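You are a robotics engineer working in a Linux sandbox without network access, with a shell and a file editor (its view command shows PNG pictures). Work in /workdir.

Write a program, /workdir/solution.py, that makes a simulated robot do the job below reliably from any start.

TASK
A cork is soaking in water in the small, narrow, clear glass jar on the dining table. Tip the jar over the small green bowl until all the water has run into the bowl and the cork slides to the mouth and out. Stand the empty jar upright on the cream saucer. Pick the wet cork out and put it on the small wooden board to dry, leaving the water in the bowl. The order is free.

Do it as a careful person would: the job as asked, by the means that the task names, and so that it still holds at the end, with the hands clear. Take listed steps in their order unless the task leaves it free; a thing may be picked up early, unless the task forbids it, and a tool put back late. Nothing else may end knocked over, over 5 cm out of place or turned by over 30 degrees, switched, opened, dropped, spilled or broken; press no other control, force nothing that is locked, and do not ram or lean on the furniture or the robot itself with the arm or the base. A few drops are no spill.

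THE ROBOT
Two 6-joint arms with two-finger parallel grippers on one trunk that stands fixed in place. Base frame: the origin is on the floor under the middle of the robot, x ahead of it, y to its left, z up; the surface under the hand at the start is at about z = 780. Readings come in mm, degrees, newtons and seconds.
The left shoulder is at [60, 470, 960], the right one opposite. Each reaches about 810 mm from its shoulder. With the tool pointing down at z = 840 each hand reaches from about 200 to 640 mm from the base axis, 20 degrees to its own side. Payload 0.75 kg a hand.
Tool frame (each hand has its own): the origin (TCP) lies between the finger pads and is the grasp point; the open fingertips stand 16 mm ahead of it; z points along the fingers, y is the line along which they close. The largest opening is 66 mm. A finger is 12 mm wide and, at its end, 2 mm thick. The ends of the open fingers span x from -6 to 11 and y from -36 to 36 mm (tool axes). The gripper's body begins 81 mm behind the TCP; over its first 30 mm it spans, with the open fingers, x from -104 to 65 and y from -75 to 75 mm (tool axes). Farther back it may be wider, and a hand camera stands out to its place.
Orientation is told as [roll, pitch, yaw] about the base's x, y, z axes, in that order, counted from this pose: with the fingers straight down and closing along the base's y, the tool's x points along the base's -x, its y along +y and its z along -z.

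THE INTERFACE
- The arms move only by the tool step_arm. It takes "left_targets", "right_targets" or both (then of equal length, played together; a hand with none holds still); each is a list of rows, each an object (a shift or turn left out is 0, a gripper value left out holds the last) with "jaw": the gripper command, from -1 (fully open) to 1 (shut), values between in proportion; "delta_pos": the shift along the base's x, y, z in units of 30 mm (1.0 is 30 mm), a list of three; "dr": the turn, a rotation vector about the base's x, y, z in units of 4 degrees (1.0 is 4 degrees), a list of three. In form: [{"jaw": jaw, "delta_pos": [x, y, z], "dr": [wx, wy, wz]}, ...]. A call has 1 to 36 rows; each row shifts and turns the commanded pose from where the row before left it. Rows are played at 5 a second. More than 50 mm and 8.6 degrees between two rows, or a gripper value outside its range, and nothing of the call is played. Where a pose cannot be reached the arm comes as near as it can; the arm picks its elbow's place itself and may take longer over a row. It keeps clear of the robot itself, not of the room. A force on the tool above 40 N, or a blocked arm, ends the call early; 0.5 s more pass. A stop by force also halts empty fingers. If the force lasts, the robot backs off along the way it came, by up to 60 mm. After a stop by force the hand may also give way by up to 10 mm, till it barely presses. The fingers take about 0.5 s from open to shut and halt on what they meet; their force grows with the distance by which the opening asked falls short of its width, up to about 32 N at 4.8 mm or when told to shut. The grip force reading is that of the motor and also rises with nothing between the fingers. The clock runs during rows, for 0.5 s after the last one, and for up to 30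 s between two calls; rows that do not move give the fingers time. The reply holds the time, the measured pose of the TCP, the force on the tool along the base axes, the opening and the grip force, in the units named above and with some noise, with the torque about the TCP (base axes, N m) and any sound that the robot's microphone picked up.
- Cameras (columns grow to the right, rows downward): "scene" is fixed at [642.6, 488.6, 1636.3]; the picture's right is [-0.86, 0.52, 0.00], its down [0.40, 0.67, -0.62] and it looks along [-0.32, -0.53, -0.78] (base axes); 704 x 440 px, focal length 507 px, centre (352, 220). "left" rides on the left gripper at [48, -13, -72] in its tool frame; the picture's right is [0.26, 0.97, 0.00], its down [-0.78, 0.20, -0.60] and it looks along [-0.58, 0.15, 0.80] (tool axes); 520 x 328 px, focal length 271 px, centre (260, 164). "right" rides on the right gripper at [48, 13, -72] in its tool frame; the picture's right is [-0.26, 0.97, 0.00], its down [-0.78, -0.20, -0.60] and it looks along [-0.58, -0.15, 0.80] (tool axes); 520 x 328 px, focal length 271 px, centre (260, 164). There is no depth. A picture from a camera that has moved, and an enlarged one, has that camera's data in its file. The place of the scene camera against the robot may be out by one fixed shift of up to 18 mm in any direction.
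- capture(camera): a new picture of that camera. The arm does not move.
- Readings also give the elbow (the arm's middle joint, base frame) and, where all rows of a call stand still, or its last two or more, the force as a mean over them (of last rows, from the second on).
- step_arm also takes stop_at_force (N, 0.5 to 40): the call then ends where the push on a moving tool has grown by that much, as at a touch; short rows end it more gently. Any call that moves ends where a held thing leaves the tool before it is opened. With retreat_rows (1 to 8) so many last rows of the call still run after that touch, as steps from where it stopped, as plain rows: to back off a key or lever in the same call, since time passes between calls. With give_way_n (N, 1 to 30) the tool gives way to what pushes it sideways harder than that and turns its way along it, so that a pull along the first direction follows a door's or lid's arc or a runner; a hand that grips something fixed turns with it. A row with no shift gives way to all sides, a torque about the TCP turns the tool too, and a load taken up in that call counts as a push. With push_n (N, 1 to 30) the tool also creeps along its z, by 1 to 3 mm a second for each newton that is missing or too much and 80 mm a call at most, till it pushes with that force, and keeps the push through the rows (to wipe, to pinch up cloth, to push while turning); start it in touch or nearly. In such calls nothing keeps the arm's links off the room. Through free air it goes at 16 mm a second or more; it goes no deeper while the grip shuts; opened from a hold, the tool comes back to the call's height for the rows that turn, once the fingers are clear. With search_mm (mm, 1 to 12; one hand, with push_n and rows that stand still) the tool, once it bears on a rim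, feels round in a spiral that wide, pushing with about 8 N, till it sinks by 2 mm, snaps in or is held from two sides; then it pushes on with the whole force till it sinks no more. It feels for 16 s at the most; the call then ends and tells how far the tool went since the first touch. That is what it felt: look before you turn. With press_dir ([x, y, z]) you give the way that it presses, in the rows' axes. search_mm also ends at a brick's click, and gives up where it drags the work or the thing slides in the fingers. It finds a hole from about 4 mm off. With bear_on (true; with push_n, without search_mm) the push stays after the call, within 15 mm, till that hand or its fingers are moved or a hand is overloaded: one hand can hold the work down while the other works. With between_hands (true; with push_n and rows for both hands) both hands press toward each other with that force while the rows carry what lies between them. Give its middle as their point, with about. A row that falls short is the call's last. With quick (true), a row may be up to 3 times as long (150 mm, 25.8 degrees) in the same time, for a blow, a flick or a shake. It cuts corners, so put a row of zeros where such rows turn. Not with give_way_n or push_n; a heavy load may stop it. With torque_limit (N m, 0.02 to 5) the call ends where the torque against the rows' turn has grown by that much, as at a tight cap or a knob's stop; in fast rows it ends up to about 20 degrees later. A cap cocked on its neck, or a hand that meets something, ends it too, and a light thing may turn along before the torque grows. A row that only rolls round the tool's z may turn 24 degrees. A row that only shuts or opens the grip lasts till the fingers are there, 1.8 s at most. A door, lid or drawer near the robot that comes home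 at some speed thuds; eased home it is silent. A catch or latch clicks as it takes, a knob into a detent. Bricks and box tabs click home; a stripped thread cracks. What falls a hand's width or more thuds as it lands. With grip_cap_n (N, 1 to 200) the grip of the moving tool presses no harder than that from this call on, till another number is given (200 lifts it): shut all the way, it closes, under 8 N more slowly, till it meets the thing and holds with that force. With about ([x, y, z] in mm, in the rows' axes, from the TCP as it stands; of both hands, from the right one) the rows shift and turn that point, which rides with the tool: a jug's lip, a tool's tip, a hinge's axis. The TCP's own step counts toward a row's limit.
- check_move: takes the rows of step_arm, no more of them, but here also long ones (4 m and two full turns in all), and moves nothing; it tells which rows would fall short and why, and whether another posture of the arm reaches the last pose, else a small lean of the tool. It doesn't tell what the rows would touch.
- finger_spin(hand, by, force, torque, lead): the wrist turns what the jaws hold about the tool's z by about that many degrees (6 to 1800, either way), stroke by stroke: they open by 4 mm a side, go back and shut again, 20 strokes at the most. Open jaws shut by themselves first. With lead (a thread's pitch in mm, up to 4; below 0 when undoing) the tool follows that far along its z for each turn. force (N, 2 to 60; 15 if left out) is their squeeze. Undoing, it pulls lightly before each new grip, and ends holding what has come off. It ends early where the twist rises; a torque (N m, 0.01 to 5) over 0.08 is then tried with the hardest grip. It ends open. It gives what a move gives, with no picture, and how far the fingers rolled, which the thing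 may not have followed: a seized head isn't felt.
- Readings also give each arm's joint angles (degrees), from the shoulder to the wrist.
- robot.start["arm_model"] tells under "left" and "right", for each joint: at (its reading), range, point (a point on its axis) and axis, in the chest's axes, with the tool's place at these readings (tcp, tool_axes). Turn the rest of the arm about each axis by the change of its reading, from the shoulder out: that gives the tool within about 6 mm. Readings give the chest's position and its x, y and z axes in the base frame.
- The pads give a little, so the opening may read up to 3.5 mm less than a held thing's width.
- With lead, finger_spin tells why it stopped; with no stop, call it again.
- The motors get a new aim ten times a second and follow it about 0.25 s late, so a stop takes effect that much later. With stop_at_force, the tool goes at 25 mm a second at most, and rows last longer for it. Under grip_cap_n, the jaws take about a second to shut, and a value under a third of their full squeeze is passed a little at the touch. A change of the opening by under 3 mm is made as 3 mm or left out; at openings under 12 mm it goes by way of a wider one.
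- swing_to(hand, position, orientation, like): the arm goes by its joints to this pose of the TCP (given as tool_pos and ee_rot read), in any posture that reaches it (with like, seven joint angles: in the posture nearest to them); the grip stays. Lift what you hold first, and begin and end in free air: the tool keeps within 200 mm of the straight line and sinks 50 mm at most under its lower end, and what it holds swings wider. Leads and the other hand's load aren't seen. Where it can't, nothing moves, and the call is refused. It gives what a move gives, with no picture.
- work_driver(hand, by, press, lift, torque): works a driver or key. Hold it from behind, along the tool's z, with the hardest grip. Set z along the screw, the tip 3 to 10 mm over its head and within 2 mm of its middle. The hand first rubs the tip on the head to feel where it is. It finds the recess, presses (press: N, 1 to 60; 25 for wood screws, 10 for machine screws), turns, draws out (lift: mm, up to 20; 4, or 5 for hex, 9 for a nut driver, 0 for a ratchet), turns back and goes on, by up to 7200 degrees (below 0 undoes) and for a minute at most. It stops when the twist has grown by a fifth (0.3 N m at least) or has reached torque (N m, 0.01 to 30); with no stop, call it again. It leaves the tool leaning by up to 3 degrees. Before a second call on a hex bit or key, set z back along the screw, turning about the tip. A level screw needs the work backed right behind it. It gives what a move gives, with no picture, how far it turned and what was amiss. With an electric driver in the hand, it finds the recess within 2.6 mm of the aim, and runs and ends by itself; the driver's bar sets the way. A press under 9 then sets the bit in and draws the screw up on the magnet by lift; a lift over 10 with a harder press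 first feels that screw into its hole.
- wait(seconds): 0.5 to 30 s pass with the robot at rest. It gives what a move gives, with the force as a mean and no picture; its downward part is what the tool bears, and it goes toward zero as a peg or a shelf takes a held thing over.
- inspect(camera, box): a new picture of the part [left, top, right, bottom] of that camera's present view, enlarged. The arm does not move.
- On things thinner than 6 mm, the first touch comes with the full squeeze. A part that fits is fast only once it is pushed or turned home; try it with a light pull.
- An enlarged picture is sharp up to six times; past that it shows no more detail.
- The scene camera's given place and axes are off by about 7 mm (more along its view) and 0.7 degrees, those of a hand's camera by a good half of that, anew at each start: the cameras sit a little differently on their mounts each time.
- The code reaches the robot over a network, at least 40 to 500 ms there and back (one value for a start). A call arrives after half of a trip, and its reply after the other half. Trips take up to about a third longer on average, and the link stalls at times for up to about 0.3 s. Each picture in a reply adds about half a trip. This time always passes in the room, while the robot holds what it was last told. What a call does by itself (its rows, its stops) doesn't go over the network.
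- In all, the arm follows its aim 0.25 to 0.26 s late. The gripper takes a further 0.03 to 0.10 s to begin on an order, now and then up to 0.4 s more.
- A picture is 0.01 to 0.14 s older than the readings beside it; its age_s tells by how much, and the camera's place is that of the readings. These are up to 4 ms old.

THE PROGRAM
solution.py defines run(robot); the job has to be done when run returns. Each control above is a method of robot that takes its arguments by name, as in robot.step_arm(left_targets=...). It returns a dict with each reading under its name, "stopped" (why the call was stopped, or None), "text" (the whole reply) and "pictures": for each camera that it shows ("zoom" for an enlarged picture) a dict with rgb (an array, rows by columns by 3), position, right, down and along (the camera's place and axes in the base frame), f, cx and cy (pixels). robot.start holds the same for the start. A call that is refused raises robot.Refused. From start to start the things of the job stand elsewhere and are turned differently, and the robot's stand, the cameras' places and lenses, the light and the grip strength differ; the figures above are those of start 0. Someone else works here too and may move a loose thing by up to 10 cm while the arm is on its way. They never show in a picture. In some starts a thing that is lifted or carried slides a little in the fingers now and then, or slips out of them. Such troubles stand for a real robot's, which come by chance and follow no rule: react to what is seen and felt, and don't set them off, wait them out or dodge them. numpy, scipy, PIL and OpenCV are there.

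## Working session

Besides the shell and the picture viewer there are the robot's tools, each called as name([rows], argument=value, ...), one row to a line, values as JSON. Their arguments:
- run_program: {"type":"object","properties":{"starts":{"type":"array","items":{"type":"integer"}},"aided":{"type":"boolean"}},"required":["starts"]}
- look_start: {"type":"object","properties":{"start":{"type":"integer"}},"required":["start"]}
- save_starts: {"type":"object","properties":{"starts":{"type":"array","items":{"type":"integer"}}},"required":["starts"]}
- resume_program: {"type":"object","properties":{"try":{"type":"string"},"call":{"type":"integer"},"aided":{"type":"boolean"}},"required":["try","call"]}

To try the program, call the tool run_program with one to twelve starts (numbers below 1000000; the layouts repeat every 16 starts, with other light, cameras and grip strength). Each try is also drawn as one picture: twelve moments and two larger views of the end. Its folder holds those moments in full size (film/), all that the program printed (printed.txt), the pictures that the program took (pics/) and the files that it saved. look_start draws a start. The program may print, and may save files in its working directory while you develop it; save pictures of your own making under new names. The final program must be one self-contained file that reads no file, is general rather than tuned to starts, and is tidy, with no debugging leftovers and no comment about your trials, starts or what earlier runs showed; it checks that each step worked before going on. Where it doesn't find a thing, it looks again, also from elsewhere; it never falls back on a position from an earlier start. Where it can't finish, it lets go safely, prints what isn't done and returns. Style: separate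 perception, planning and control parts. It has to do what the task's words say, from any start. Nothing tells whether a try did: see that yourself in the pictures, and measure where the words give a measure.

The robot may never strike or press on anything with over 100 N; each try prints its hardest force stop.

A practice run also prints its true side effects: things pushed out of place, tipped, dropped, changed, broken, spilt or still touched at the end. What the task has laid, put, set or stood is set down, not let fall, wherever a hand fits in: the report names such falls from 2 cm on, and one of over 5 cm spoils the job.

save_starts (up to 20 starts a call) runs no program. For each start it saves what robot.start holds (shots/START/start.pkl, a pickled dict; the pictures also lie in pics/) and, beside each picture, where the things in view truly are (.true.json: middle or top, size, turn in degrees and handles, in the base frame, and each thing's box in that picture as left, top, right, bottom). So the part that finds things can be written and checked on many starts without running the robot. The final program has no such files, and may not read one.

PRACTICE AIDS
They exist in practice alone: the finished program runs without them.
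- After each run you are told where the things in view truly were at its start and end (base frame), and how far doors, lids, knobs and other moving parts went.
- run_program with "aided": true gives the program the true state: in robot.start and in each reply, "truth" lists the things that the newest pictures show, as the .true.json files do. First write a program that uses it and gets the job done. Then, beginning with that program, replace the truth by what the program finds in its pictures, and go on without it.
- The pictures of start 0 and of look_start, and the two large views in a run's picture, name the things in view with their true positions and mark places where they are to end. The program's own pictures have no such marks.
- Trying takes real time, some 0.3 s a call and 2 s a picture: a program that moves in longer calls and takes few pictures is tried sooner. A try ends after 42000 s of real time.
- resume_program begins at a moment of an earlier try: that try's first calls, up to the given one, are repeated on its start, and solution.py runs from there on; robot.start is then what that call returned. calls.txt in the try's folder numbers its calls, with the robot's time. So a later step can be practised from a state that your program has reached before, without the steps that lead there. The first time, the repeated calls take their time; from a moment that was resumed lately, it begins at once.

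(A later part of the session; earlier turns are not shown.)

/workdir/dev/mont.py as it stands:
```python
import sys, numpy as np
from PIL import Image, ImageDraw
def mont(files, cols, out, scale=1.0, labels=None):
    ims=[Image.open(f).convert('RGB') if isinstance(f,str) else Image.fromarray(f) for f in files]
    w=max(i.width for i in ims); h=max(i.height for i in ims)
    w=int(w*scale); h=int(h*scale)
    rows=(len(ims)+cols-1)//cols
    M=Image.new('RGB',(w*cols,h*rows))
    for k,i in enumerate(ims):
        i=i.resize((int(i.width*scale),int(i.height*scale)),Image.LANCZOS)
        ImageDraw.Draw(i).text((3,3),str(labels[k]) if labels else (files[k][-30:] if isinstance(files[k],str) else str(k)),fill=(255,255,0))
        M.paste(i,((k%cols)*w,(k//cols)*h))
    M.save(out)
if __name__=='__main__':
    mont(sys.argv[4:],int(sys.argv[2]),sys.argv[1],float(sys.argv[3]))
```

View /workdir/dev/m0.png

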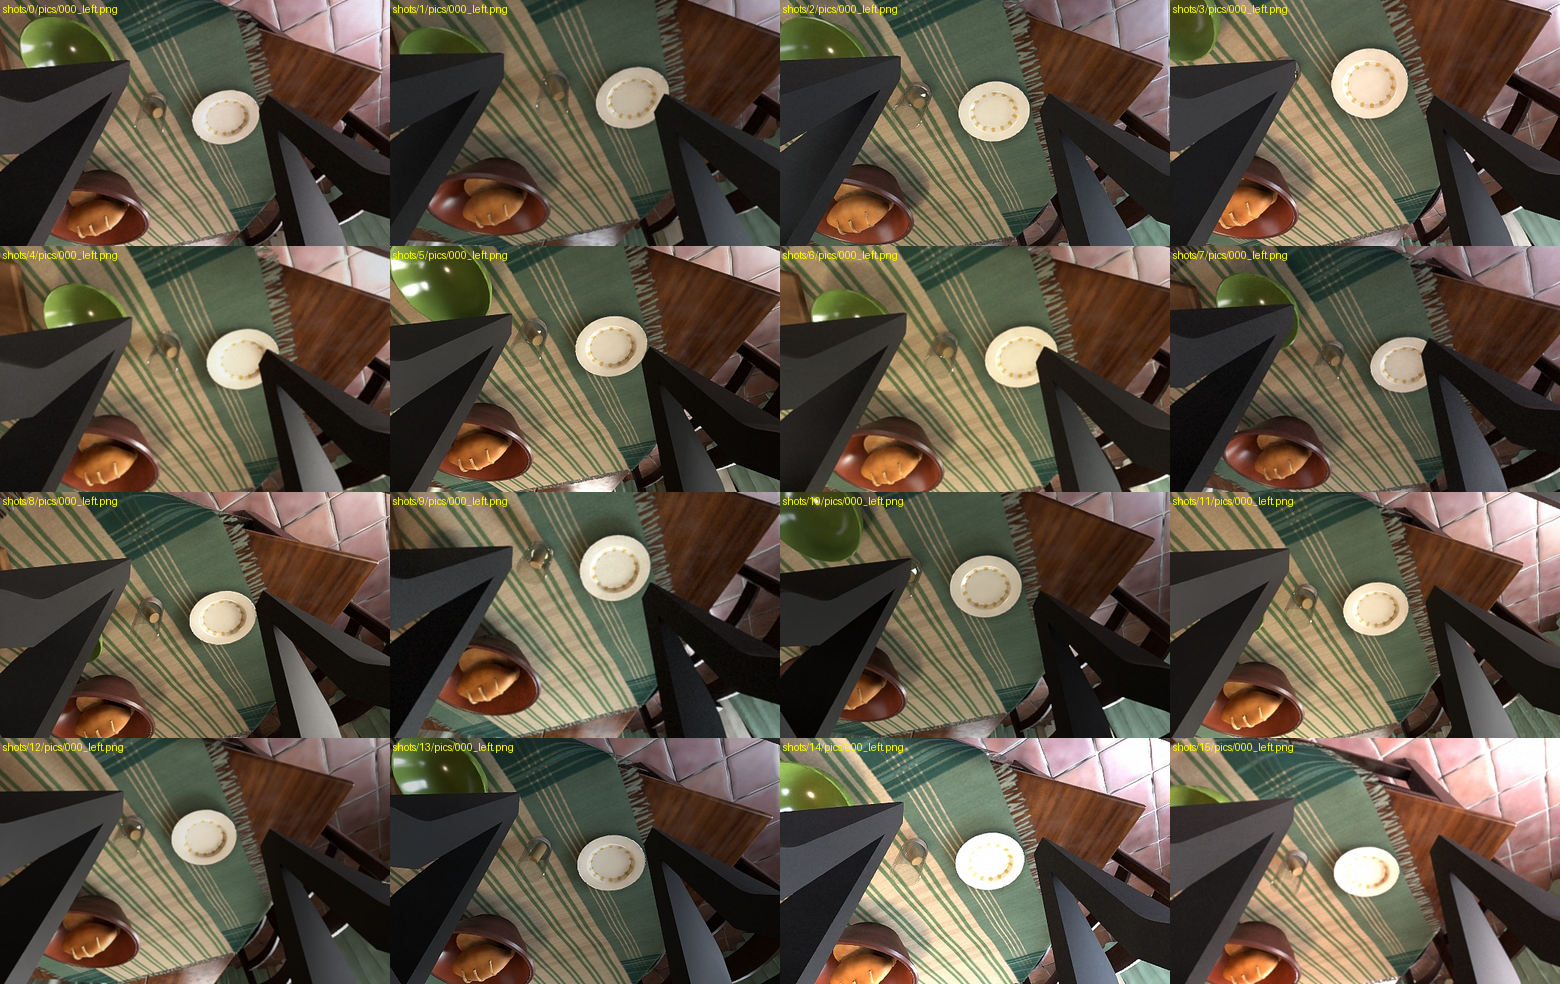

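View /workdir/dev/m1.png

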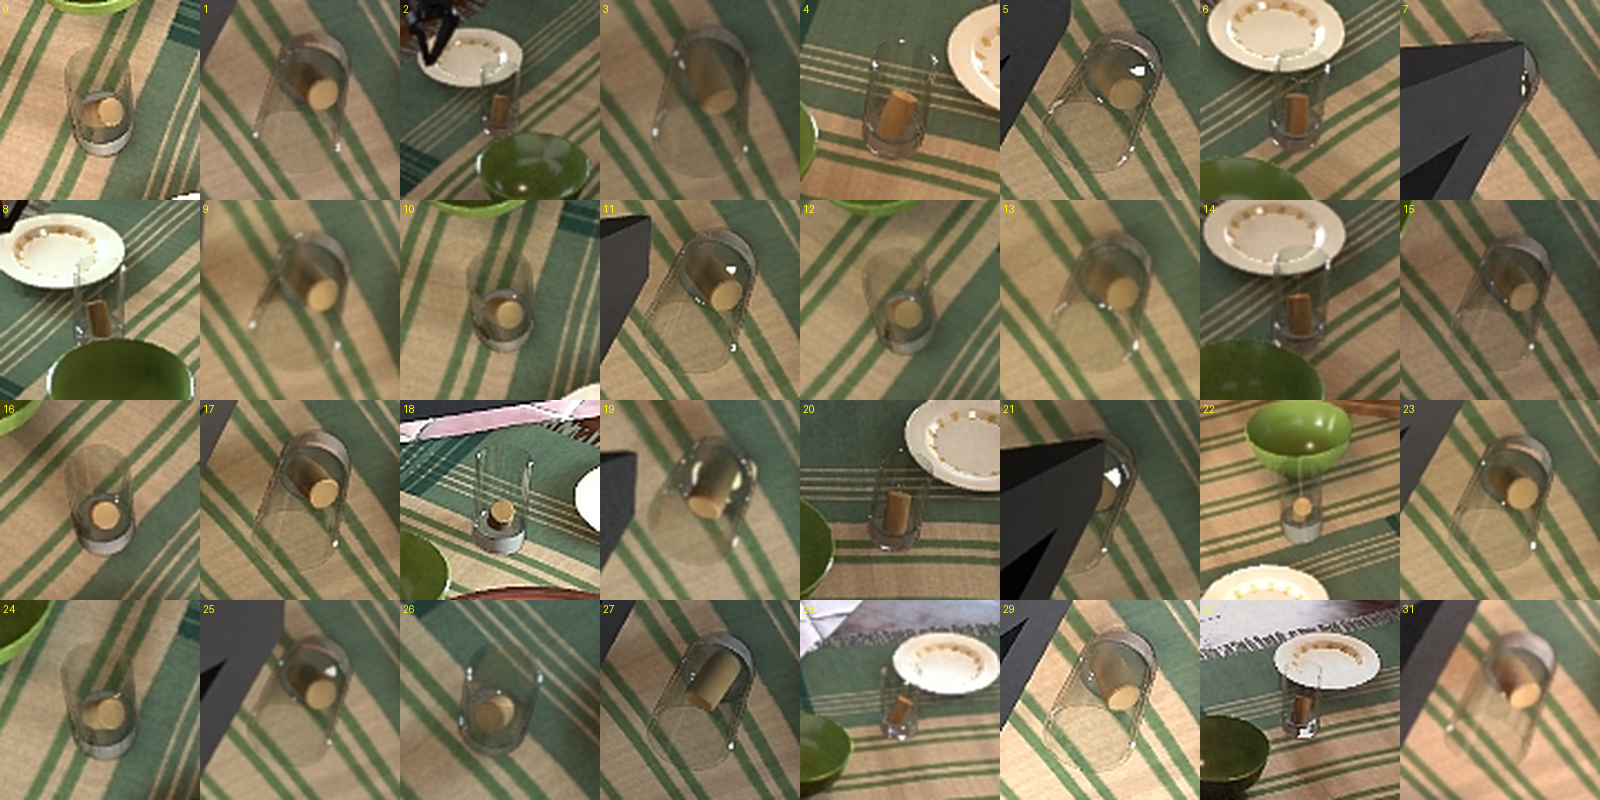

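```bash
cd /workdir; cat > dev/camerr.py <<'E'
import json,pickle,numpy as np
from scipy.optimize import least_squares
from scipy.spatial.transform import Rotation as Ro
def pts(t):
    c=np.array(t['centre']); a=np.linspace(0,2*np.pi,72)
    ring=lambda r,z:np.c_[c[0]+r*np.cos(a),c[1]+r*np.sin(a),0*a+z]
    n=t['name']; z0,z1=t['foot_top_z']
    if n=='glass jar': return np.r_[ring(26,z0),ring(26,z1)]
    if n=='saucer': return np.r_[ring(75,z1-1),ring(40,z0)]
    if n=='bowl': return np.r_[ring(68.5,z1-1),ring(58,z0+30),ring(30,z0)]
    if n=='wooden board': return np.array([[c[0]+i*75,c[1]+j*80,z] for i in(-1,1) for j in(-1,1) for z in (z0,z1)])
for s in range(16):
    d=pickle.load(open(f'shots/{s}/start.pkl','rb'))
    for c in ['scene','left','right']:
        p=d['pictures'][c]; T=[t for t in json.load(open(f'shots/{s}/pics/000_{c}.true.json'))['things'] if t['name']!='cork']
        R=np.array([p['right'],p['down'],p['along']]); H,W=p['rgb'].shape[:2]
        def res(x):
            r=[]
            for t in T:
                q=(pts(t)-p['position']-x[3:])@(R@Ro.from_rotvec(np.radians(x[:3])).as_matrix().T).T
                u=q[:,:2]/q[:,2:]*p['f']+[p['cx'],p['cy']]
                b=np.r_[u.min(0),u.max(0)]
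                for k in range(4):
                    if 0<t['box'][k]<(W,H)[k%2]: r.append(b[k]-t['box'][k])
            return np.r_[r,x[3:]/15]
        o=least_squares(res,np.zeros(6),loss='soft_l1')
        print(s,c,len(T),np.round(o.x,1),'rms0 %.1f rms %.1f'%(np.sqrt((res(np.zeros(6))**2).mean()),np.sqrt((o.fun**2).mean())))
E
python3 dev/camerr.py | sort -k2,2 -s
```

```text
0 left 4 [ 2.   1.7  0.8 20.1 -1.5  7.3] rms0 21.8 rms 19.0
0 scene 4 [-1.3  0.7 -0.   5.4 -1.9 -1.1] rms0 8.3 rms 0.9Traceback (most recent call last):
  File "/workdir/dev/camerr.py", line 26, in <module>
    o=least_squares(res,np.zeros(6),loss='soft_l1')
    return func(*args, **kwargs)
    vector_fun = VectorFunction(
        fun_wrapped,
    ...<6 lines>...
        workers=workers
    )
    self._update_fun()
    ~~~~~~~~~~~~~~~~^^
    self.f = self.fun_wrapped(xp_copy(self.x))
             ~~~~~~~~~~~~~~~~^^^^^^^^^^^^^^^^^
    return np.atleast_1d(self.fun(x))
                         ~~~~~~~~^^^
    return self.f(x, *self.args, **self.kwargs)
           ~~~~~~^^^^^^^^^^^^^^^^^^^^^^^^^^^^^^
  File "/workdir/dev/camerr.py", line 24, in res
    if 0<t['box'][k]<(W,H)[k%2]: r.append(b[k]-t['box'][k])
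         ~^^^^^^^
KeyError: 'box'
```

```bash
cd /workdir; cat > dev/base.py <<'E'
import numpy as np, pickle, time
from scipy.spatial.transform import Rotation as Rot
R0=np.diag([-1.,1.,-1.])
def rot_of(rpy): return Rot.from_euler('xyz',rpy,degrees=True).as_matrix()@R0
def rpy_of(R): return Rot.from_matrix(R@R0).as_euler('xyz',degrees=True)
def tool_rot(az,down,roll=0.):
    """fingers toward azimuth az, 'down' degrees under level, rolled about own axis"""
    return Rot.from_euler('ZY',[az,down-90],degrees=True).as_matrix()@R0@Rot.from_euler('z',roll,degrees=True).as_matrix()
LOG=[]
class Arm:
    def __init__(s,robot,side):
        s.robot=robot; s.side=side; s.take(robot.start); s.cp=s.p.copy(); s.cR=s.R.copy(); s.jaw=-1.
    def take(s,r):
        s.r=r; s.p=np.array(r[s.side+'_tool_pos']); s.R=rot_of(r[s.side+'_ee_rot']); s.q=np.array(r[s.side+'_joint angles'])
        s.w=r[s.side+'_gripper_width']; s.F=np.array(r[s.side+'_wrist_force'])
    def rows(s,p,R,v=25.,w=6.,hold=2):
        dp=np.array(p)-s.cp; dr=Rot.from_matrix(R@s.cR.T).as_rotvec(degrees=True)
        n=int(max(1,np.ceil(np.linalg.norm(dp)/v),np.ceil(np.linalg.norm(dr)/w)))
        return [dict(jaw=s.jaw,delta_pos=(dp/n/30).tolist(),dr=(dr/n/4).tolist())]*n+[dict(jaw=s.jaw)]*hold
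    def move(s,p,R=None,v=25.,w=6.,hold=2,**kw):
        R=s.cR if R is None else R
        rows=s.rows(p,R,v,w,hold)
        for i in range(0,len(rows),36):
            t=time.time()
            r=s.robot.step_arm(**{s.side+'_targets':rows[i:i+36]},**kw); s.take(r)
            if r['stopped']: print('STOP',r['stopped']); break
        s.cp=np.array(p,float); s.cR=R
        print('%s t=%.1f'%(s.side,r['clock']),'cmd',np.round(p,1),'err',np.round(s.p-p,1),np.round(Rot.from_matrix(s.R@R.T).as_rotvec(degrees=True),1),'q',s.q,'F',s.F,'w',s.w,list(r['pictures']),'real %.1f'%(time.time()-t))
        return r
    def snap(s,tag):
        r=s.robot.capture(camera=s.side); LOG.append((tag,r)); return r
def dump(): pickle.dump(LOG,open('log.pkl','wb'))
E
cat > dev/ex1.py <<'E'
def run(robot):
    LOG.append(('start',robot.start))
    print([k for k in dir(robot) if not k.startswith('_')])
    T={t['name']:np.array(t['centre']) for t in robot.start['truth']} if isinstance(robot.start['truth'],list) else robot.start['truth']
    print(robot.start['truth'])
    L=Arm(robot,'left'); Rr=Arm(robot,'right')
    r=Rr.move([300,-330,1086]); print(r['text']); print(r.keys())
    r=robot.capture(camera='scene'); print(r['text']); LOG.append(('scene',r))
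    for x in (0,235,469):
        for y in (146,293):
            r=robot.inspect(camera='scene',box=[x,y,x+235,y+147]); LOG.append(('zoom',r))
    print(r['text'], {k:(v if k!='rgb' else v.shape) for k,v in r['pictures']['zoom'].items()})
    jar=T['glass jar']; az=np.degrees(np.arctan2(jar[1]-470,jar[0]-60))
    d=np.array([np.cos(np.radians(az)),np.sin(np.radians(az)),0])
    for back,z,down,roll in [(120,1050,90,0),(80,980,90,0),(40,930,90,0),(100,980,70,0),(100,950,50,0),(100,930,35,0),(110,880,25,0)]:
        p=jar-back*d; p[2]=z
        L.move(p,tool_rot(az,down,roll)); L.snap('v')
    p=jar-60*d; p[2]=1000
    L.move(p,tool_rot(az,60,0)); L.snap('v')
    L.move(p,tool_rot(az,60,90)); L.snap('v')
    L.move(p,tool_rot(az,60,170)); L.snap('v')
    for back,z,down,roll in [(80,950,40,170),(60,900,40,170)]:
        p=jar-back*d; p[2]=z
        L.move(p,tool_rot(az,down,roll)); L.snap('v')
    r=robot.inspect(camera='left',box=[160,60,360,260]); LOG.append(('zoomL',r))
    r=robot.capture(camera='scene'); LOG.append(('scene',r))
    dump()
E
cat dev/base.py dev/ex1.py > solution.py
```

```text
(no output)
```

run_program(starts=[13], aided=true)

```text
start 13: the program ran to its end; ended at 36 s after 34 calls; force stops 0; side effects: none; picture: runs/002_start13/film.png
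truly, at the start (base frame, mm): glass jar middle [470.0, 20.0, 828.0], turned -90.0 degrees; bowl middle [367.0, -140.0, 812.0], turned 160.0 degrees; saucer middle [470.0, 180.0, 789.0], turned -90.0 degrees; cork middle [470.0, 20.0, 809.0], turned -95.0 degrees; wooden board middle [470.0, -330.0, 791.0], turned -90.0 degrees
truly, at the end (base frame, mm): glass jar middle [470.0, 20.0, 828.0], turned -90.0 degrees; bowl middle [367.0, -140.0, 812.0], turned 160.0 degrees; saucer middle [470.0, 180.0, 789.0], turned -90.0 degrees; cork middle [470.0, 20.0, 809.0], turned -95.0 degrees; wooden board middle [470.0, -330.0, 791.0], turned -90.0 degrees; table cloth middle [796.0, -68.0, 770.0], its own corners [[264.0, 18.0, 596.0], [733.0, -559.0, 557.0], [1381.0, -161.0, 645.0], [855.0, 463.0, 601.0]], 87% lying open; terracotta bowl middle [804.0, -74.0, 836.0], turned -90.0 degrees; stale round loaf middle [803.0, -74.0, 814.0], turned -90.0 degrees
ht_mean force', 'right_ft_torque', 'right_gripper_width', 'right_grip_force', 'right_joint angles', 'right_elbow', "right joints allow a turn about the tool's z of", 'chest position', 'chest axes', 'truth', 'pictures'])
taken
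2.99 times; it has an f, cx and cy of its own {'position': array([ 838.9,  -76. , 1718.2]), 'right': array([0.0043, 1.    , 0.    ]), 'down': array([ 0.8589, -0.0037, -0.5122]), 'along': array([-0.5122,  0.0022, -0.8589]), 'f': 1809.2, 'cx': -349.6, 'cy': -218.5, 'age_s': 0.076, 'rgb': (440, 704, 3)}
left t=8.2 cmd [ 389.2  108.7 1050. ] err [-3.5  2.5  3.6] [-0.2  1.   0.4] q [ 47.4  27.5   0.   52.    0.9 101.    0.2] F [-13.2  13.8  -7.8] w 66.0 [] real 17.9
left t=10.6 cmd [416.1  79.1 980. ] err [-3.   3.4  2.3] [-0.2  1.2  0.3] q [47.3 36.7  0.  50.   1.  94.   0. ] F [-14.9  15.8  -4.7] w 66.0 [] real 11.0
left t=12.7 cmd [443.1  49.6 930. ] err [-2.8  3.   1.9] [-0.4  1.   0.3] q [47.3 49.5  0.  36.2  1.  94.7  0. ] F [-19.8  20.3  -5.6] w 66.0 [] real 9.7
left t=15.0 cmd [402.7  93.9 980. ] err [ -1.3   2.3 -12.8] [ 0.8  2.2 -0.2] q [47.1 18.7  0.  84.3  1.4 59.2 -1.1] F [ 13.3 -14.8   2.4] w 66.0 [] real 11.4
left t=17.3 cmd [402.7  93.9 950. ] err [ -1.8   2.3 -11.2] [ 0.9  2.1 -0.7] q [ 47.   12.    0.  106.8   3.7  23.4  -3.9] F [ 10.7 -12.9  -1.6] w 66.0 [] real 11.8
left t=19.0 cmd [402.7  93.9 930. ] err [-1.3  2.5 -3.5] [ 4.1  4.3 -0.9] q [ 47.   11.6   0.  116.4  26.6   3.3 -27.3] F [10.2 -8.7 -3.8] w 66.0 [] real 8.2
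left t=20.3 cmd [395.9 101.3 880. ] err [ 5.  -5.2 46.5] [11.  11.1 -0.5] q [ 47.1  11.6   0.  116.6  29.2   2.8 -29.2] F [10.2 -8.9 -3.4] w 66.0 [] real 6.7
left t=21.6 cmd [ 429.6   64.4 1000. ] err [-28.9  31.7 -73.4] [-15.  -12.3  -0.3] q [ 47.1  11.5   0.  116.7  30.5   2.8 -30.5] F [ 6.5 -7.8 -3. ] w 66.0 [] real 6.0
left t=26.1 cmd [ 429.6   64.4 1000. ] err [-29.5  33.9 -61.5] [-11.3  15.2 -10.7] q [  37.5   18.1    0.    96.4   36.5   47.7 -126.7] F [-11.2   8.6  -1.6] w 66.0 [] real 26.4
left t=30.5 cmd [ 429.6   64.4 1000. ] err [-29.5  32.9 -61.9] [14.7 17.1 -1.2] q [  46.4   26.2    0.    76.8    3.3   69.5 -172.7] F [-12.6  13.4  -2.1] w 66.0 [] real 23.6
left t=32.8 cmd [416.1  79.1 950. ] err [-29.4  33.7 -75.5] [17.1 17.3 -1.4] q [  46.6   18.4    0.   106.4    4.6   29.5 -175.3] F [ 11.2 -11.9  -3.8] w 66.0 [] real 12.4
left t=34.5 cmd [429.6  64.4 900. ] err [-33.8  36.9 -52.6] [16.  16.1 -1.2] q [  46.9   23.2    0.   105.5    4.9   24.1 -175.5] F [-8.5  8.9  3.5] w 66.0 [] real 7.8
```

```bash
cd /workdir; ls -la runs/* | head -40; head -c 5000 runs/002_start13/printed.txt; echo; cat runs/002_start13/calls.txt | head -40; ls runs/002_start13/pics | head -80
```

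```text
total 17076
drwxr-xr-x 4 agent agent     4096 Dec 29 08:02 .
drwxr-xr-x 3 agent agent     4096 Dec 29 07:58 ..
-rw-r--r-- 1 agent agent      606 Jan  1  1970 calls.txt
drwxr-xr-x 2 agent agent     4096 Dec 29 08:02 film
-rw-r--r-- 1 agent agent  1373731 Jan  1  1970 film.png
-rw-r--r-- 1 agent agent 16073386 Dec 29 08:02 log.pkl
drwxr-xr-x 2 agent agent     4096 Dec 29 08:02 pics
-rw-r--r-- 1 agent agent     4451 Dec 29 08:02 printed.txt
-rw-r--r-- 1 agent agent     3474 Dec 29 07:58 solution.py
['Refused', 'start']
[{'name': 'glass jar', 'centre': [470.0, 20.0, 828.0], 'size': [52.0, 52.0, 95.0], 'yaw': -90.0, 'tilt': 0, 'foot_top_z': [781.0, 876.0]}, {'name': 'bowl', 'centre': [367.0, -140.0, 812.0], 'size': [140.0, 133.0, 61.0], 'yaw': 160.0, 'tilt': 0, 'foot_top_z': [781.0, 842.0]}, {'name': 'saucer', 'centre': [470.0, 180.0, 789.0], 'size': [150.0, 150.0, 17.0], 'yaw': -90.0, 'tilt': 0, 'foot_top_z': [781.0, 798.0]}, {'name': 'cork', 'centre': [470.0, 20.0, 809.0], 'size': [23.0, 23.0, 40.0], 'yaw': -95.0, 'tilt': 34, 'foot_top_z': [783.0, 834.0]}, {'name': 'wooden board', 'centre': [470.0, -330.0, 791.0], 'size': [160.0, 150.0, 20.0], 'yaw': -90.0, 'tilt': 0, 'foot_top_z': [781.0, 801.0]}]
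right t=2.9 cmd [ 300 -330 1086] err [-1.3  1.1  0.3] [-0.   0.9 -0.1] q [ 30.4 -14.5   0.  100.6   0.2  95.3  30.4] F [9.6 6.6 7.4] w 66.0 [] real 15.4
clock: 2.9
left_tool_pos: [279.7, 77.7, 1086.1]
left_ee_rot: [0.5, 0.4, -0.2]
left_wrist_force: [-1.4, 1.5, -2.3]
left_mean force: [-1.7, 2.42, -2.28]
left_ft_torque: [-0.26, -0.19, 0.02]
left_gripper_width: 66.0
left_grip_force: 0.1
left_joint angles: [60.7, 20.0, 0.0, 57.6, 0.1, 103.0, 60.5]
left_elbow: [138.0, 332.0, 1221.0]
right_tool_pos: [298.7, -328.9, 1086.3]
right_ee_rot: [-0.5, 1.2, 0.0]
right_wrist_force: [9.6, 6.6, 7.4]
right_mean force: [9.69, 6.56, 6.97]
right_ft_torque: [-0.28, 0.33, -0.01]
right_gripper_width: 66.0
right_grip_force: 0.1
right_joint angles: [30.4, -14.5, 0.0, 100.6, 0.2, 95.3, 30.4]
right_elbow: [44.9, -479.0, 1265.1]
right joints allow a turn about the tool's z of: [140.0, -200.0]
chest position: [0.0, 0.0, 959.9]
chest axes: [[1.0, 0.0, 0.0], [0.0, 1.0, 0.0], [0.0, 0.0, 1.0]]
dict_keys(['stopped', 'text', 'clock', 'left_tool_pos', 'left_ee_rot', 'left_wrist_force', 'left_mean force', 'left_ft_torque', 'left_gripper_width', 'left_grip_force', 'left_joint angles', 'left_elbow', 'right_tool_pos', 'right_ee_rot', 'right_wrist_force', 'right_mean force', 'right_ft_torque', 'right_gripper_width', 'right_grip_force', 'right_joint angles', 'right_elbow', "right joints allow a turn about the tool's z of", 'chest position', 'chest axes', 'truth', 'pictures'])
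taken
2.99 times; it has an f, cx and cy of its own {'position': array([ 838.9,  -76. , 1718.2]), 'right': array([0.0043, 1.    , 0.    ]), 'down': array([ 0.8589, -0.0037, -0.5122]), 'along': array([-0.5122,  0.0022, -0.8589]), 'f': 1809.2, 'cx': -349.6, 'cy': -218.5, 'age_s': 0.076, 'rgb': (440, 704, 3)}
left t=8.2 cmd [ 389.2  108.7 1050. ] err [-3.5  2.5  3.6] [-0.2  1.   0.4] q [ 47.4  27.5   0.   52.    0.9 101.    0.2] F [-13.2  13.8  -7.8] w 66.0 [] real 17.9
left t=10.6 cmd [416.1  79.1 980. ] err [-3.   3.4  2.3] [-0.2  1.2  0.3] q [47.3 36.7  0.  50.   1.  94.   0. ] F [-14.9  15.8  -4.7] w 66.0 [] real 11.0
left t=12.7 cmd [443.1  49.6 930. ] err [-2.8  3.   1.9] [-0.4  1.   0.3] q [47.3 49.5  0.  36.2  1.  94.7  0. ] F [-19.8  20.3  -5.6] w 66.0 [] real 9.7
left t=15.0 cmd [402.7  93.9 980. ] err [ -1.3   2.3 -12.8] [ 0.8  2.2 -0.2] q [47.1 18.7  0.  84.3  1.4 59.2 -1.1] F [ 13.3 -14.8   2.4] w 66.0 [] real 11.4
left t=17.3 cmd [402.7  93.9 950. ] err [ -1.8   2.3 -11.2] [ 0.9  2.1 -0.7] q [ 47.   12.    0.  106.8   3.7  23.4  -3.9] F [ 10.7 -12.9  -1.6] w 66.0 [] real 11.8
left t=19.0 cmd [402.7  93.9 930. ] err [-1.3  2.5 -3.5] [ 4.1  4.3 -0.9] q [ 47.   11.6   0.  116.4  26.6   3.3 -27.3] F [10.2 -8.7 -3.8] w 66.0 [] real 8.2
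left t=20.3 cmd [395.9 101.3 880. ] err [ 5.  -5.2 46.5] [11.  11.1 -0.5] q [ 47.1  11.6   0.  116.6  29.2   2.8 -29.2] F [10.2 -8.9 -3.4] w 66.0 [] real 6.7
left t=21.6 cmd [ 429.6   64.4 1000. ] err [-28.9  31.7 -73.4] [-15.  -12.3  -0.3] q [ 47.1  11.5   0.  116.7  30.5   2.8 -30.5] F [ 6.5 -7.8 -3. ] w 66.0 [] real 6.0
left t=26.1 cmd [ 429.6   64.4 1000. ] err [-29.5  33.9 -61.5] [-11.3  15.2 -10.7] q [  37.5   18.1    0.    96.4   36.5   47.7 -126.7] F [-11.2   8.6  -1.6] w 66.0 [] real 26.4
left t=30.5 cmd [ 429.6   64.4 1000. ] err [-29.5  32.9 -61.9] [14.7 17.1 -1.2] q [  46.4   26.2    0.    76.8    3.3   69.5 -172.7] F [-12.6  13.4  -2.1] w 66.0 [] real 23.6
left t=32.8 cmd [416.1  79.1 950. ] err [-29.4  33.7 -75.5] [17.1 17.3 -1.4] q [  46.6   18.4    0.   106.4    4.6   29.5 -175.3] F [ 11.2 -11.9  -3.8] w 66.0 [] real 12.4
left t=34.5 cmd [429.6  64.4 900. ] err [-33.8  36.9 -52.6] [16.  16.1 -1.2] q [  46.9   23.2    0.   105.5    4.9   24.1 -175.5] F [-8.5  8.9  3.5] w 66.0 [] real 7.8

1 2.9 s step_arm
2 3.1 s capture
3 3.5 s inspect
4 3.9 s inspect
5 4.2 s inspect
6 4.6 s inspect
7 5.0 s inspect
8 5.3 s inspect
9 8.2 s step_arm
10 8.5 s capture
11 10.6 s step_arm
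12 10.8 s capture
13 12.7 s step_arm
14 12.9 s capture
15 15.0 s step_arm
16 15.2 s capture
17 17.3 s step_arm
18 17.5 s capture
19 19.0 s step_arm
20 19.2 s capture
21 20.3 s step_arm
22 20.5 s capture
23 21.6 s step_arm
24 21.8 s capture
25 26.1 s step_arm
26 26.4 s capture
27 30.5 s step_arm
28 30.7 s capture
29 32.8 s step_arm
30 33.0 s capture
31 34.5 s step_arm
32 34.7 s capture
33 35.1 s inspect
34 35.5 s capture
000_left.json
000_left.png
000_right.json
000_right.png
000_scene.json
000_scene.png
002_scene.json
002_scene.png
003_zoom.json
003_zoom.png
004_zoom.json
004_zoom.png
005_zoom.json
005_zoom.png
006_zoom.json
006_zoom.png
007_zoom.json
007_zoom.png
008_zoom.json
008_zoom.png
011_left.json
011_left.png
013_left.json
013_left.png
015_left.json
015_left.png
018_left.json
018_left.png
020_left.json
020_left.png
022_left.json
022_left.png
025_left.json
025_left.png
027_left.json
027_left.png
030_left.json
030_left.png
032_left.json
032_left.png
035_left.json
035_left.png
037_left.json
037_left.png
038_zoom.json
038_zoom.png
039_scene.json
039_scene.png
```

View /workdir/runs/002_start13/film.png

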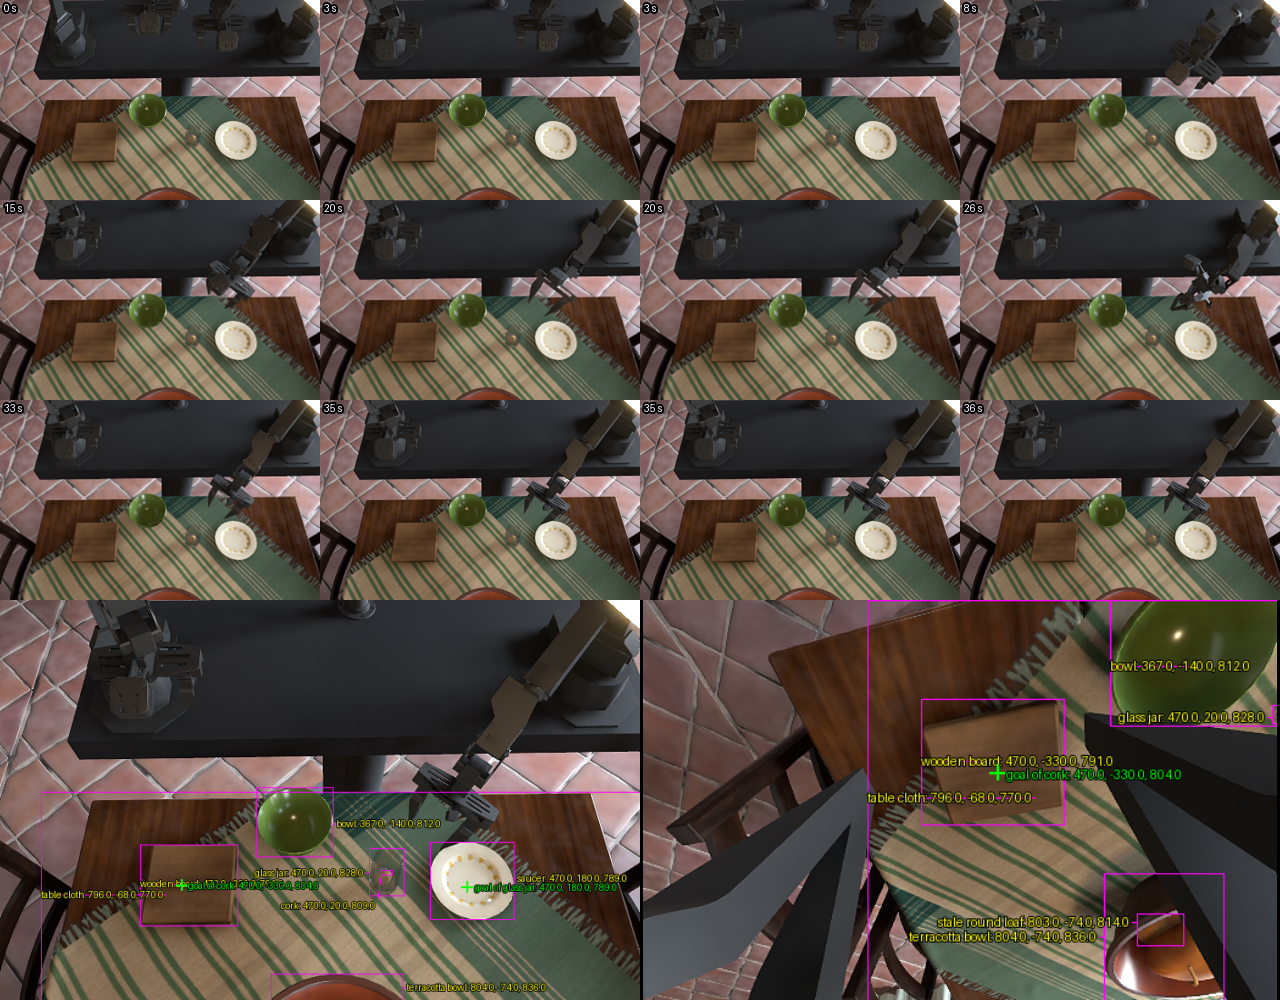

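```bash
cd /workdir/runs/002_start13/pics; python3 /workdir/dev/mont.py /workdir/dev/m0.png 3 1 0{11,13,15,18,20,22,25,30,32,35,37}_left.png 038_zoom.png; python3 /workdir/dev/mont.py /workdir/dev/m1.png 3 0.75 00{3,5,7,4,6,8}_zoom.png; cat 038_zoom.json; python3 -c "
from PIL import Image; print(Image.open('038_zoom.png').size)"
```

```text
{"position": [417.7, 110.8, 932.3], "right": [-0.4306, -0.8767, 0.2146], "down": [-0.8585, 0.4712, 0.2028], "along": [-0.2788, -0.0969, -0.9555], "f": 444.3, "cx": 260.0, "cy": 170.6, "age_s": 0.043}(520, 328)
```

View /workdir/dev/m0.png

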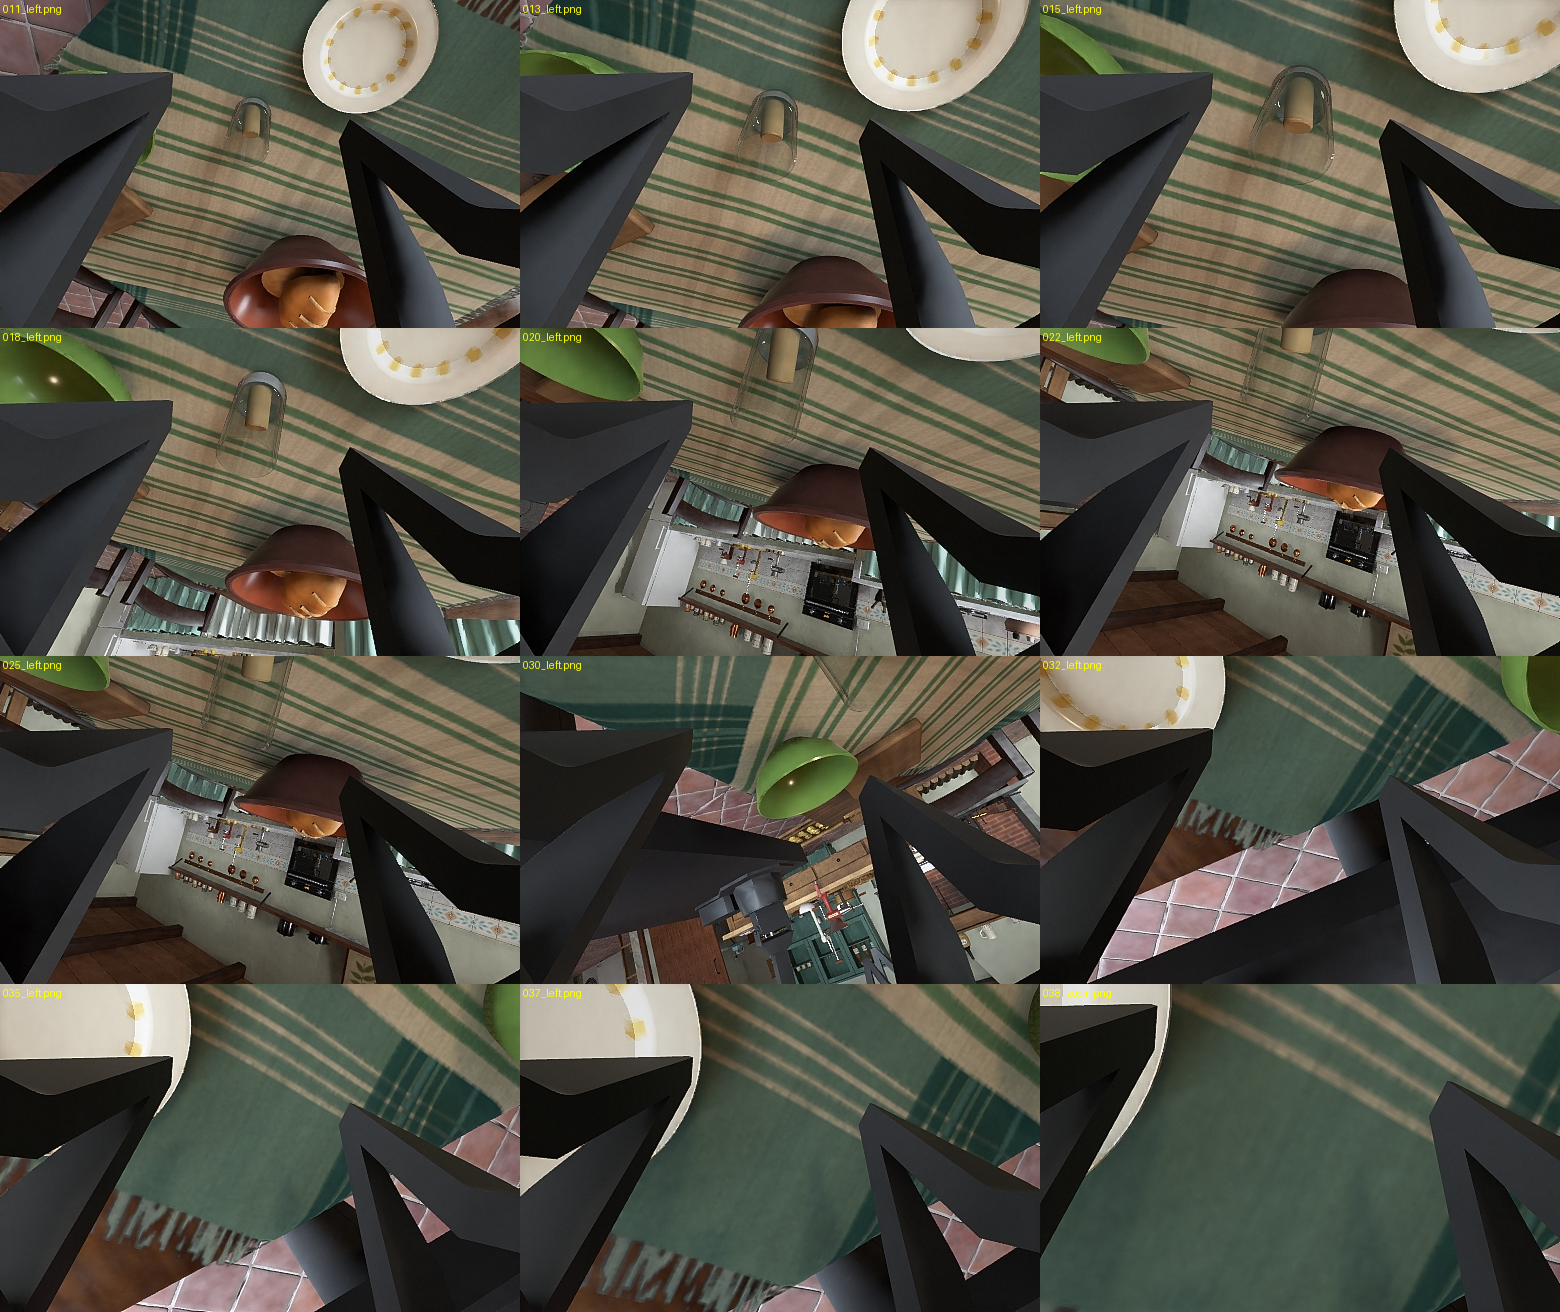

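View /workdir/dev/m1.png

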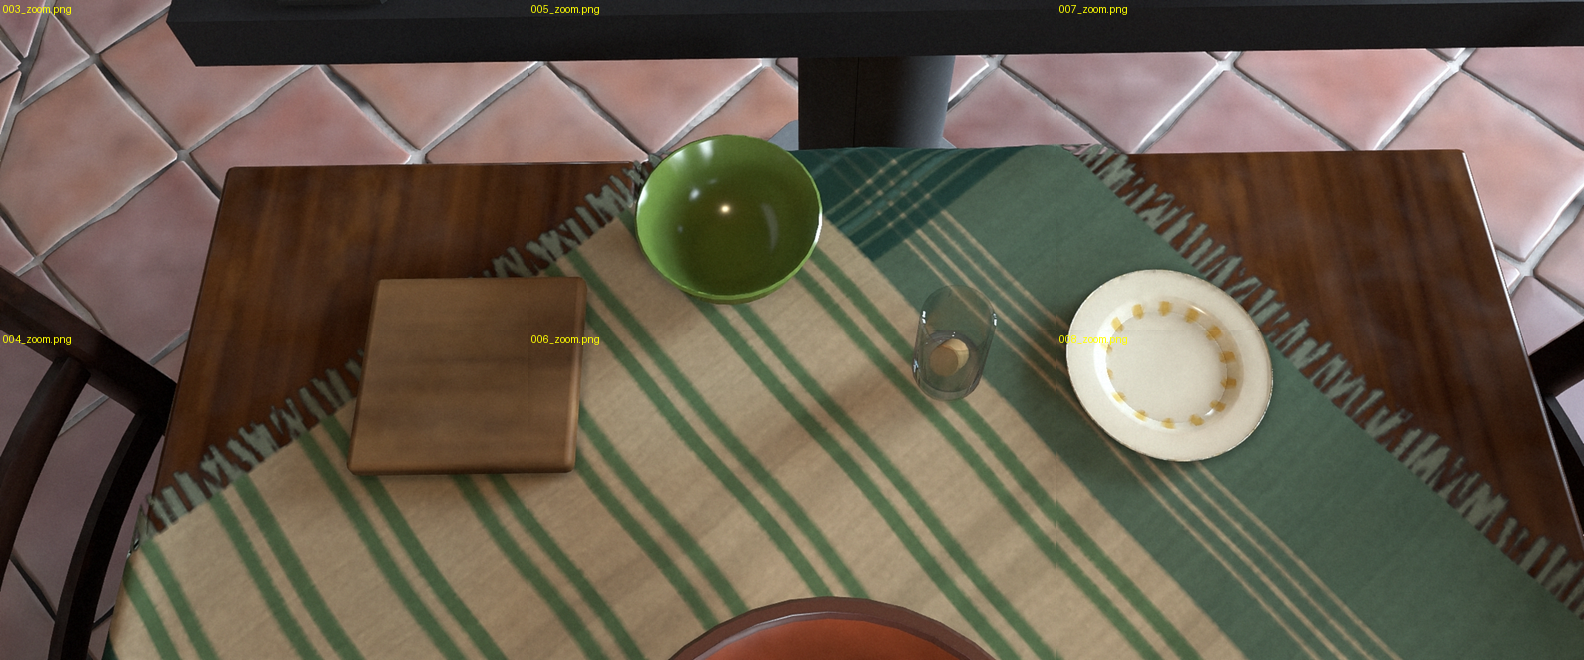

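```bash
cd /workdir; cat > dev/gt.py <<'E'
"""development ground truth: cloth map and true camera poses"""
import numpy as np, cv2, pickle, json
from scipy.spatial.transform import Rotation as Rot
from scipy.optimize import least_squares
from scipy.ndimage import map_coordinates as mc
class Cam:
    def __init__(s,p):
        s.rgb=p.get('rgb'); s.p=np.array(p['position'],float); R=np.array([p['right'],p['down'],p['along']],float)
        u,_,v=np.linalg.svd(R); s.R=u@v; s.f=p['f']; s.c=np.array([p['cx'],p['cy']])-0.5
    def moved(s,x):
        o=Cam.__new__(Cam); o.__dict__=dict(s.__dict__); o.R=s.R@Rot.from_rotvec(np.radians(x[:3])).as_matrix().T; o.p=s.p+x[3:6]; return o
    def proj(s,P):
        q=(np.asarray(P)-s.p)@s.R.T; return q[...,:2]/np.maximum(q[...,2:],1e-3)*s.f+s.c
    def ray(s,u):
        u=np.asarray(u,float); return np.concatenate([(u-s.c)/s.f,np.ones(u.shape[:-1]+(1,))],-1)@s.R
    def plane(s,u,z):
        d=s.ray(u); return s.p+d*((z-s.p[2])/d[...,2:])
def ring(c,r,z,n=72):
    a=np.linspace(0,2*np.pi,n,endpoint=False); return np.c_[c[0]+r*np.cos(a),c[1]+r*np.sin(a),0*a+z]
def feat(rgb):
    f=cv2.GaussianBlur(rgb.astype(np.float32),(0,0),0.7)+6
    return np.log(f[...,0])-np.log(f[...,1])
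E
cat > dev/mkmap.py <<'E'
import sys; sys.path.insert(0,'dev')
from gt import *
L=pickle.load(open('runs/002_start13/log.pkl','rb'))
Z=[Cam(r['pictures']['zoom']) for t,r in L if t=='zoom']
# stitch into one camera
c0=Z[0]; W,H=2108,880
big=np.zeros((H,W,3),np.uint8)
for z in Z:
    off=c0.c-z.c
    M=np.float32([[1,0,off[0]],[0,1,off[1]]])
    w=cv2.warpAffine(z.rgb,M,(W,H),flags=cv2.INTER_LINEAR,borderMode=cv2.BORDER_REPLICATE); m=cv2.warpAffine(np.ones(z.rgb.shape[:2],np.uint8),M,(W,H),flags=cv2.INTER_NEAREST)>0
    big[m]=w[m]
c0.rgb=big; pickle.dump(c0,open('dev/big13.pkl','wb'))
cv2.imwrite('dev/m0.png',cv2.resize(big[150:660,430:1750,::-1],None,fx=1.3,fy=1.3))
print([z.f for z in Z])
E
python3 dev/mkmap.py
```

```text
[1809.2, 1809.2, 1809.2, 1809.2, 1809.2, 1809.2]
```

View /workdir/dev/m0.png

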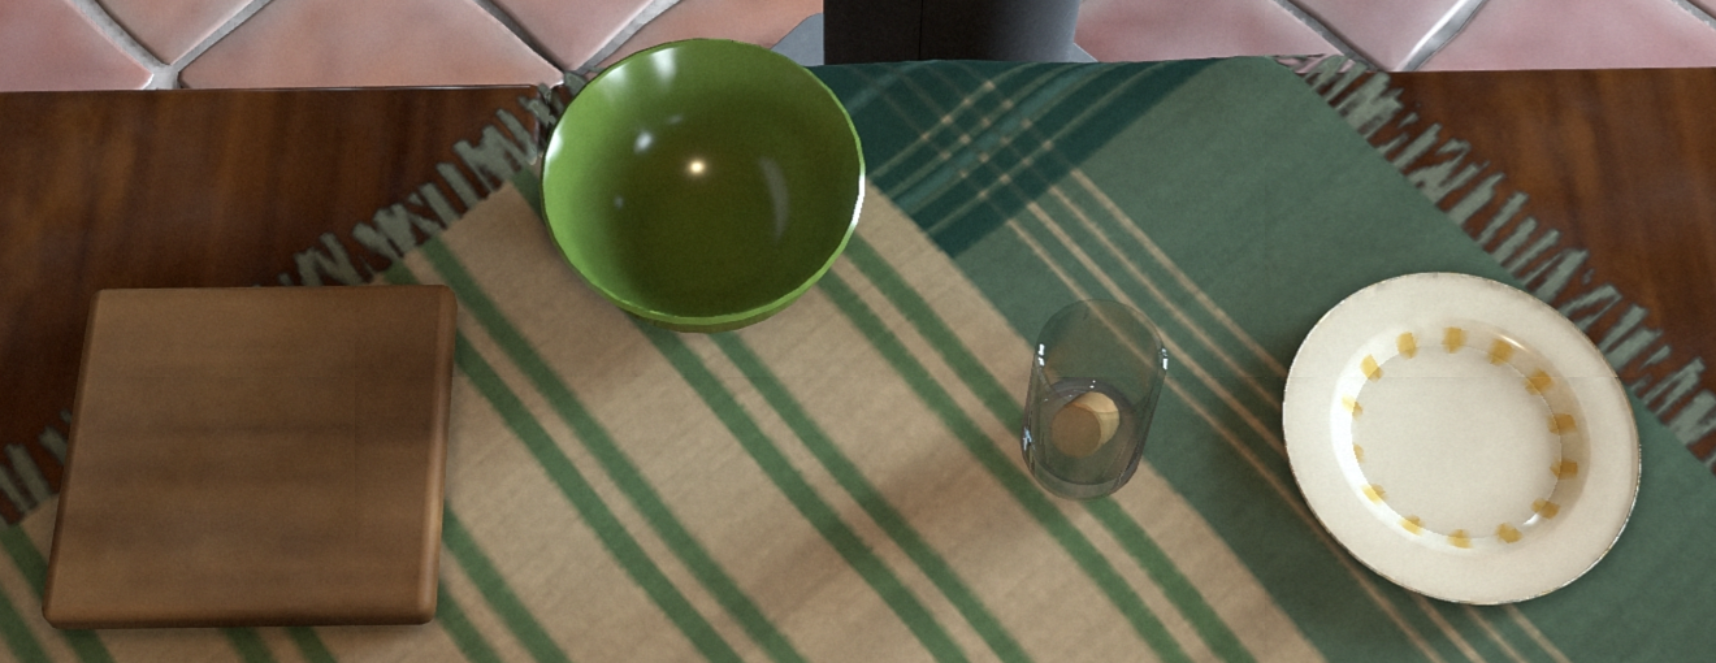

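```bash
cd /workdir; cat > dev/mkmap2.py <<'E'
import sys; sys.path.insert(0,'dev')
from gt import *
c0=pickle.load(open('dev/big13.pkl','rb'))
U=lambda *p:(np.array(p,float)+.5)/1.3-.5+[430,150]
g=c0.rgb.astype(int)
m=(g.min(2)>125).astype(np.uint8); n,lab=cv2.connectedComponents(m); u=U((1460,440))[0].astype(int)
cs=max(cv2.findContours((lab==lab[u[1],u[0]]).astype(np.uint8),cv2.RETR_EXTERNAL,cv2.CHAIN_APPROX_NONE)[0],key=len)[::25,0]
def res(x):
    c=c0.moved(x); r=[]
    r+=list(c.plane(U((110,289),(440,285)),800.5)[:,0]-396)
    r+=list(c.plane(U((60,626),(420,623)),783)[:,0]-545)
    r+=list(c.plane(U((93,300),(45,600)),798)[:,1]+410)
    r+=list(c.plane(U((457,300),(437,600)),783)[:,1]+250)
    r+=list((np.linalg.norm(c.plane(cs,797)[:,:2]-[470,180],axis=1)-74.5)*.5)
    r+=list(np.linalg.norm(c.plane(U((1110,299),(1050,318),(1158,325)),876)[:,:2]-[470,20],axis=1)-26)
    r+=list(np.linalg.norm(c.plane(U((1082,500),(1035,480),(1125,482)),782)[:,:2]-[470,20],axis=1)-25.5)
    return np.r_[r,x[:3]/1.,x[3:]/20]
o=least_squares(res,np.zeros(6)); print(o.x.round(2),o.fun.round(1))
c=c0.moved(o.x)
X,Y=np.meshgrid(np.arange(250,760.),np.arange(-520,420.),indexing='ij')
P=np.stack([X,Y,0*X+781],-1); u=c.proj(P).astype(np.float32)
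M=cv2.remap(cv2.GaussianBlur(c.rgb,(0,0),.6),u[...,0],u[...,1],cv2.INTER_LINEAR)
ok=np.ones(c.rgb.shape[:2],np.uint8)
for pts in [np.r_[ring((470,20),32,781),ring((470,20),32,880)],np.r_[ring((470,180),80,781),ring((470,180),80,798)],np.r_[ring((367,-140),60,781),ring((367,-140),76,843)],np.r_[ring((804,-74),110,781),ring((804,-74),175,895)],
  np.array([[470+i*82,-330+j*87,z] for i in(-1,1) for j in(-1,1) for z in (781,801)])]:
    cv2.fillConvexPoly(ok,cv2.convexHull(c.proj(pts).astype(np.int32)),0)
OK=cv2.remap(ok,u[...,0],u[...,1],cv2.INTER_NEAREST); OK[X<338]=0; OK[Y>365]=0; OK[Y<-505]=0
pickle.dump(dict(M=M,OK=OK,x0=250-470,y0=-520-20),open('dev/map.pkl','wb'))
V=M.copy(); V[OK==0]//=2
W=c.rgb.copy()
for r in [ring((470,20),26,781),ring((470,20),26,876),ring((470,180),75,797),ring((367,-140),68,841)]:
    cv2.polylines(W,[(c.proj(r)*16).astype(np.int32)],True,(255,0,255),1,cv2.LINE_AA,4)
out=np.zeros((1020,1320,3),np.uint8); out[:510,:940]=V; out[510:]=W[150:660,430:1750]
cv2.imwrite('dev/m0.png',out[...,::-1])
E
python3 dev/mkmap2.py
```

```text
[ -0.39   0.23  -0.3   20.19 -16.61   9.46] [ 1.6  1.5 -1.3 -0.8  0.4  0.9 -2.1 -1.   0.2 -0.1 -0.1 -0.1 -0.2 -0.1
 -0.2 -0.1 -0.2  0.   0.   0.3  0.4  0.7  0.5  0.6  0.6  0.7  0.7  0.6
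  0.5  0.4 -0.3 -0.3 -0.5 -0.5 -0.5 -0.3  0.1 -0.1  0.1  0.  -0.2 -0.6
  1.5 -2.  -1.3 -1.2 -0.4  0.2 -0.3  1.  -0.8  0.5]
```

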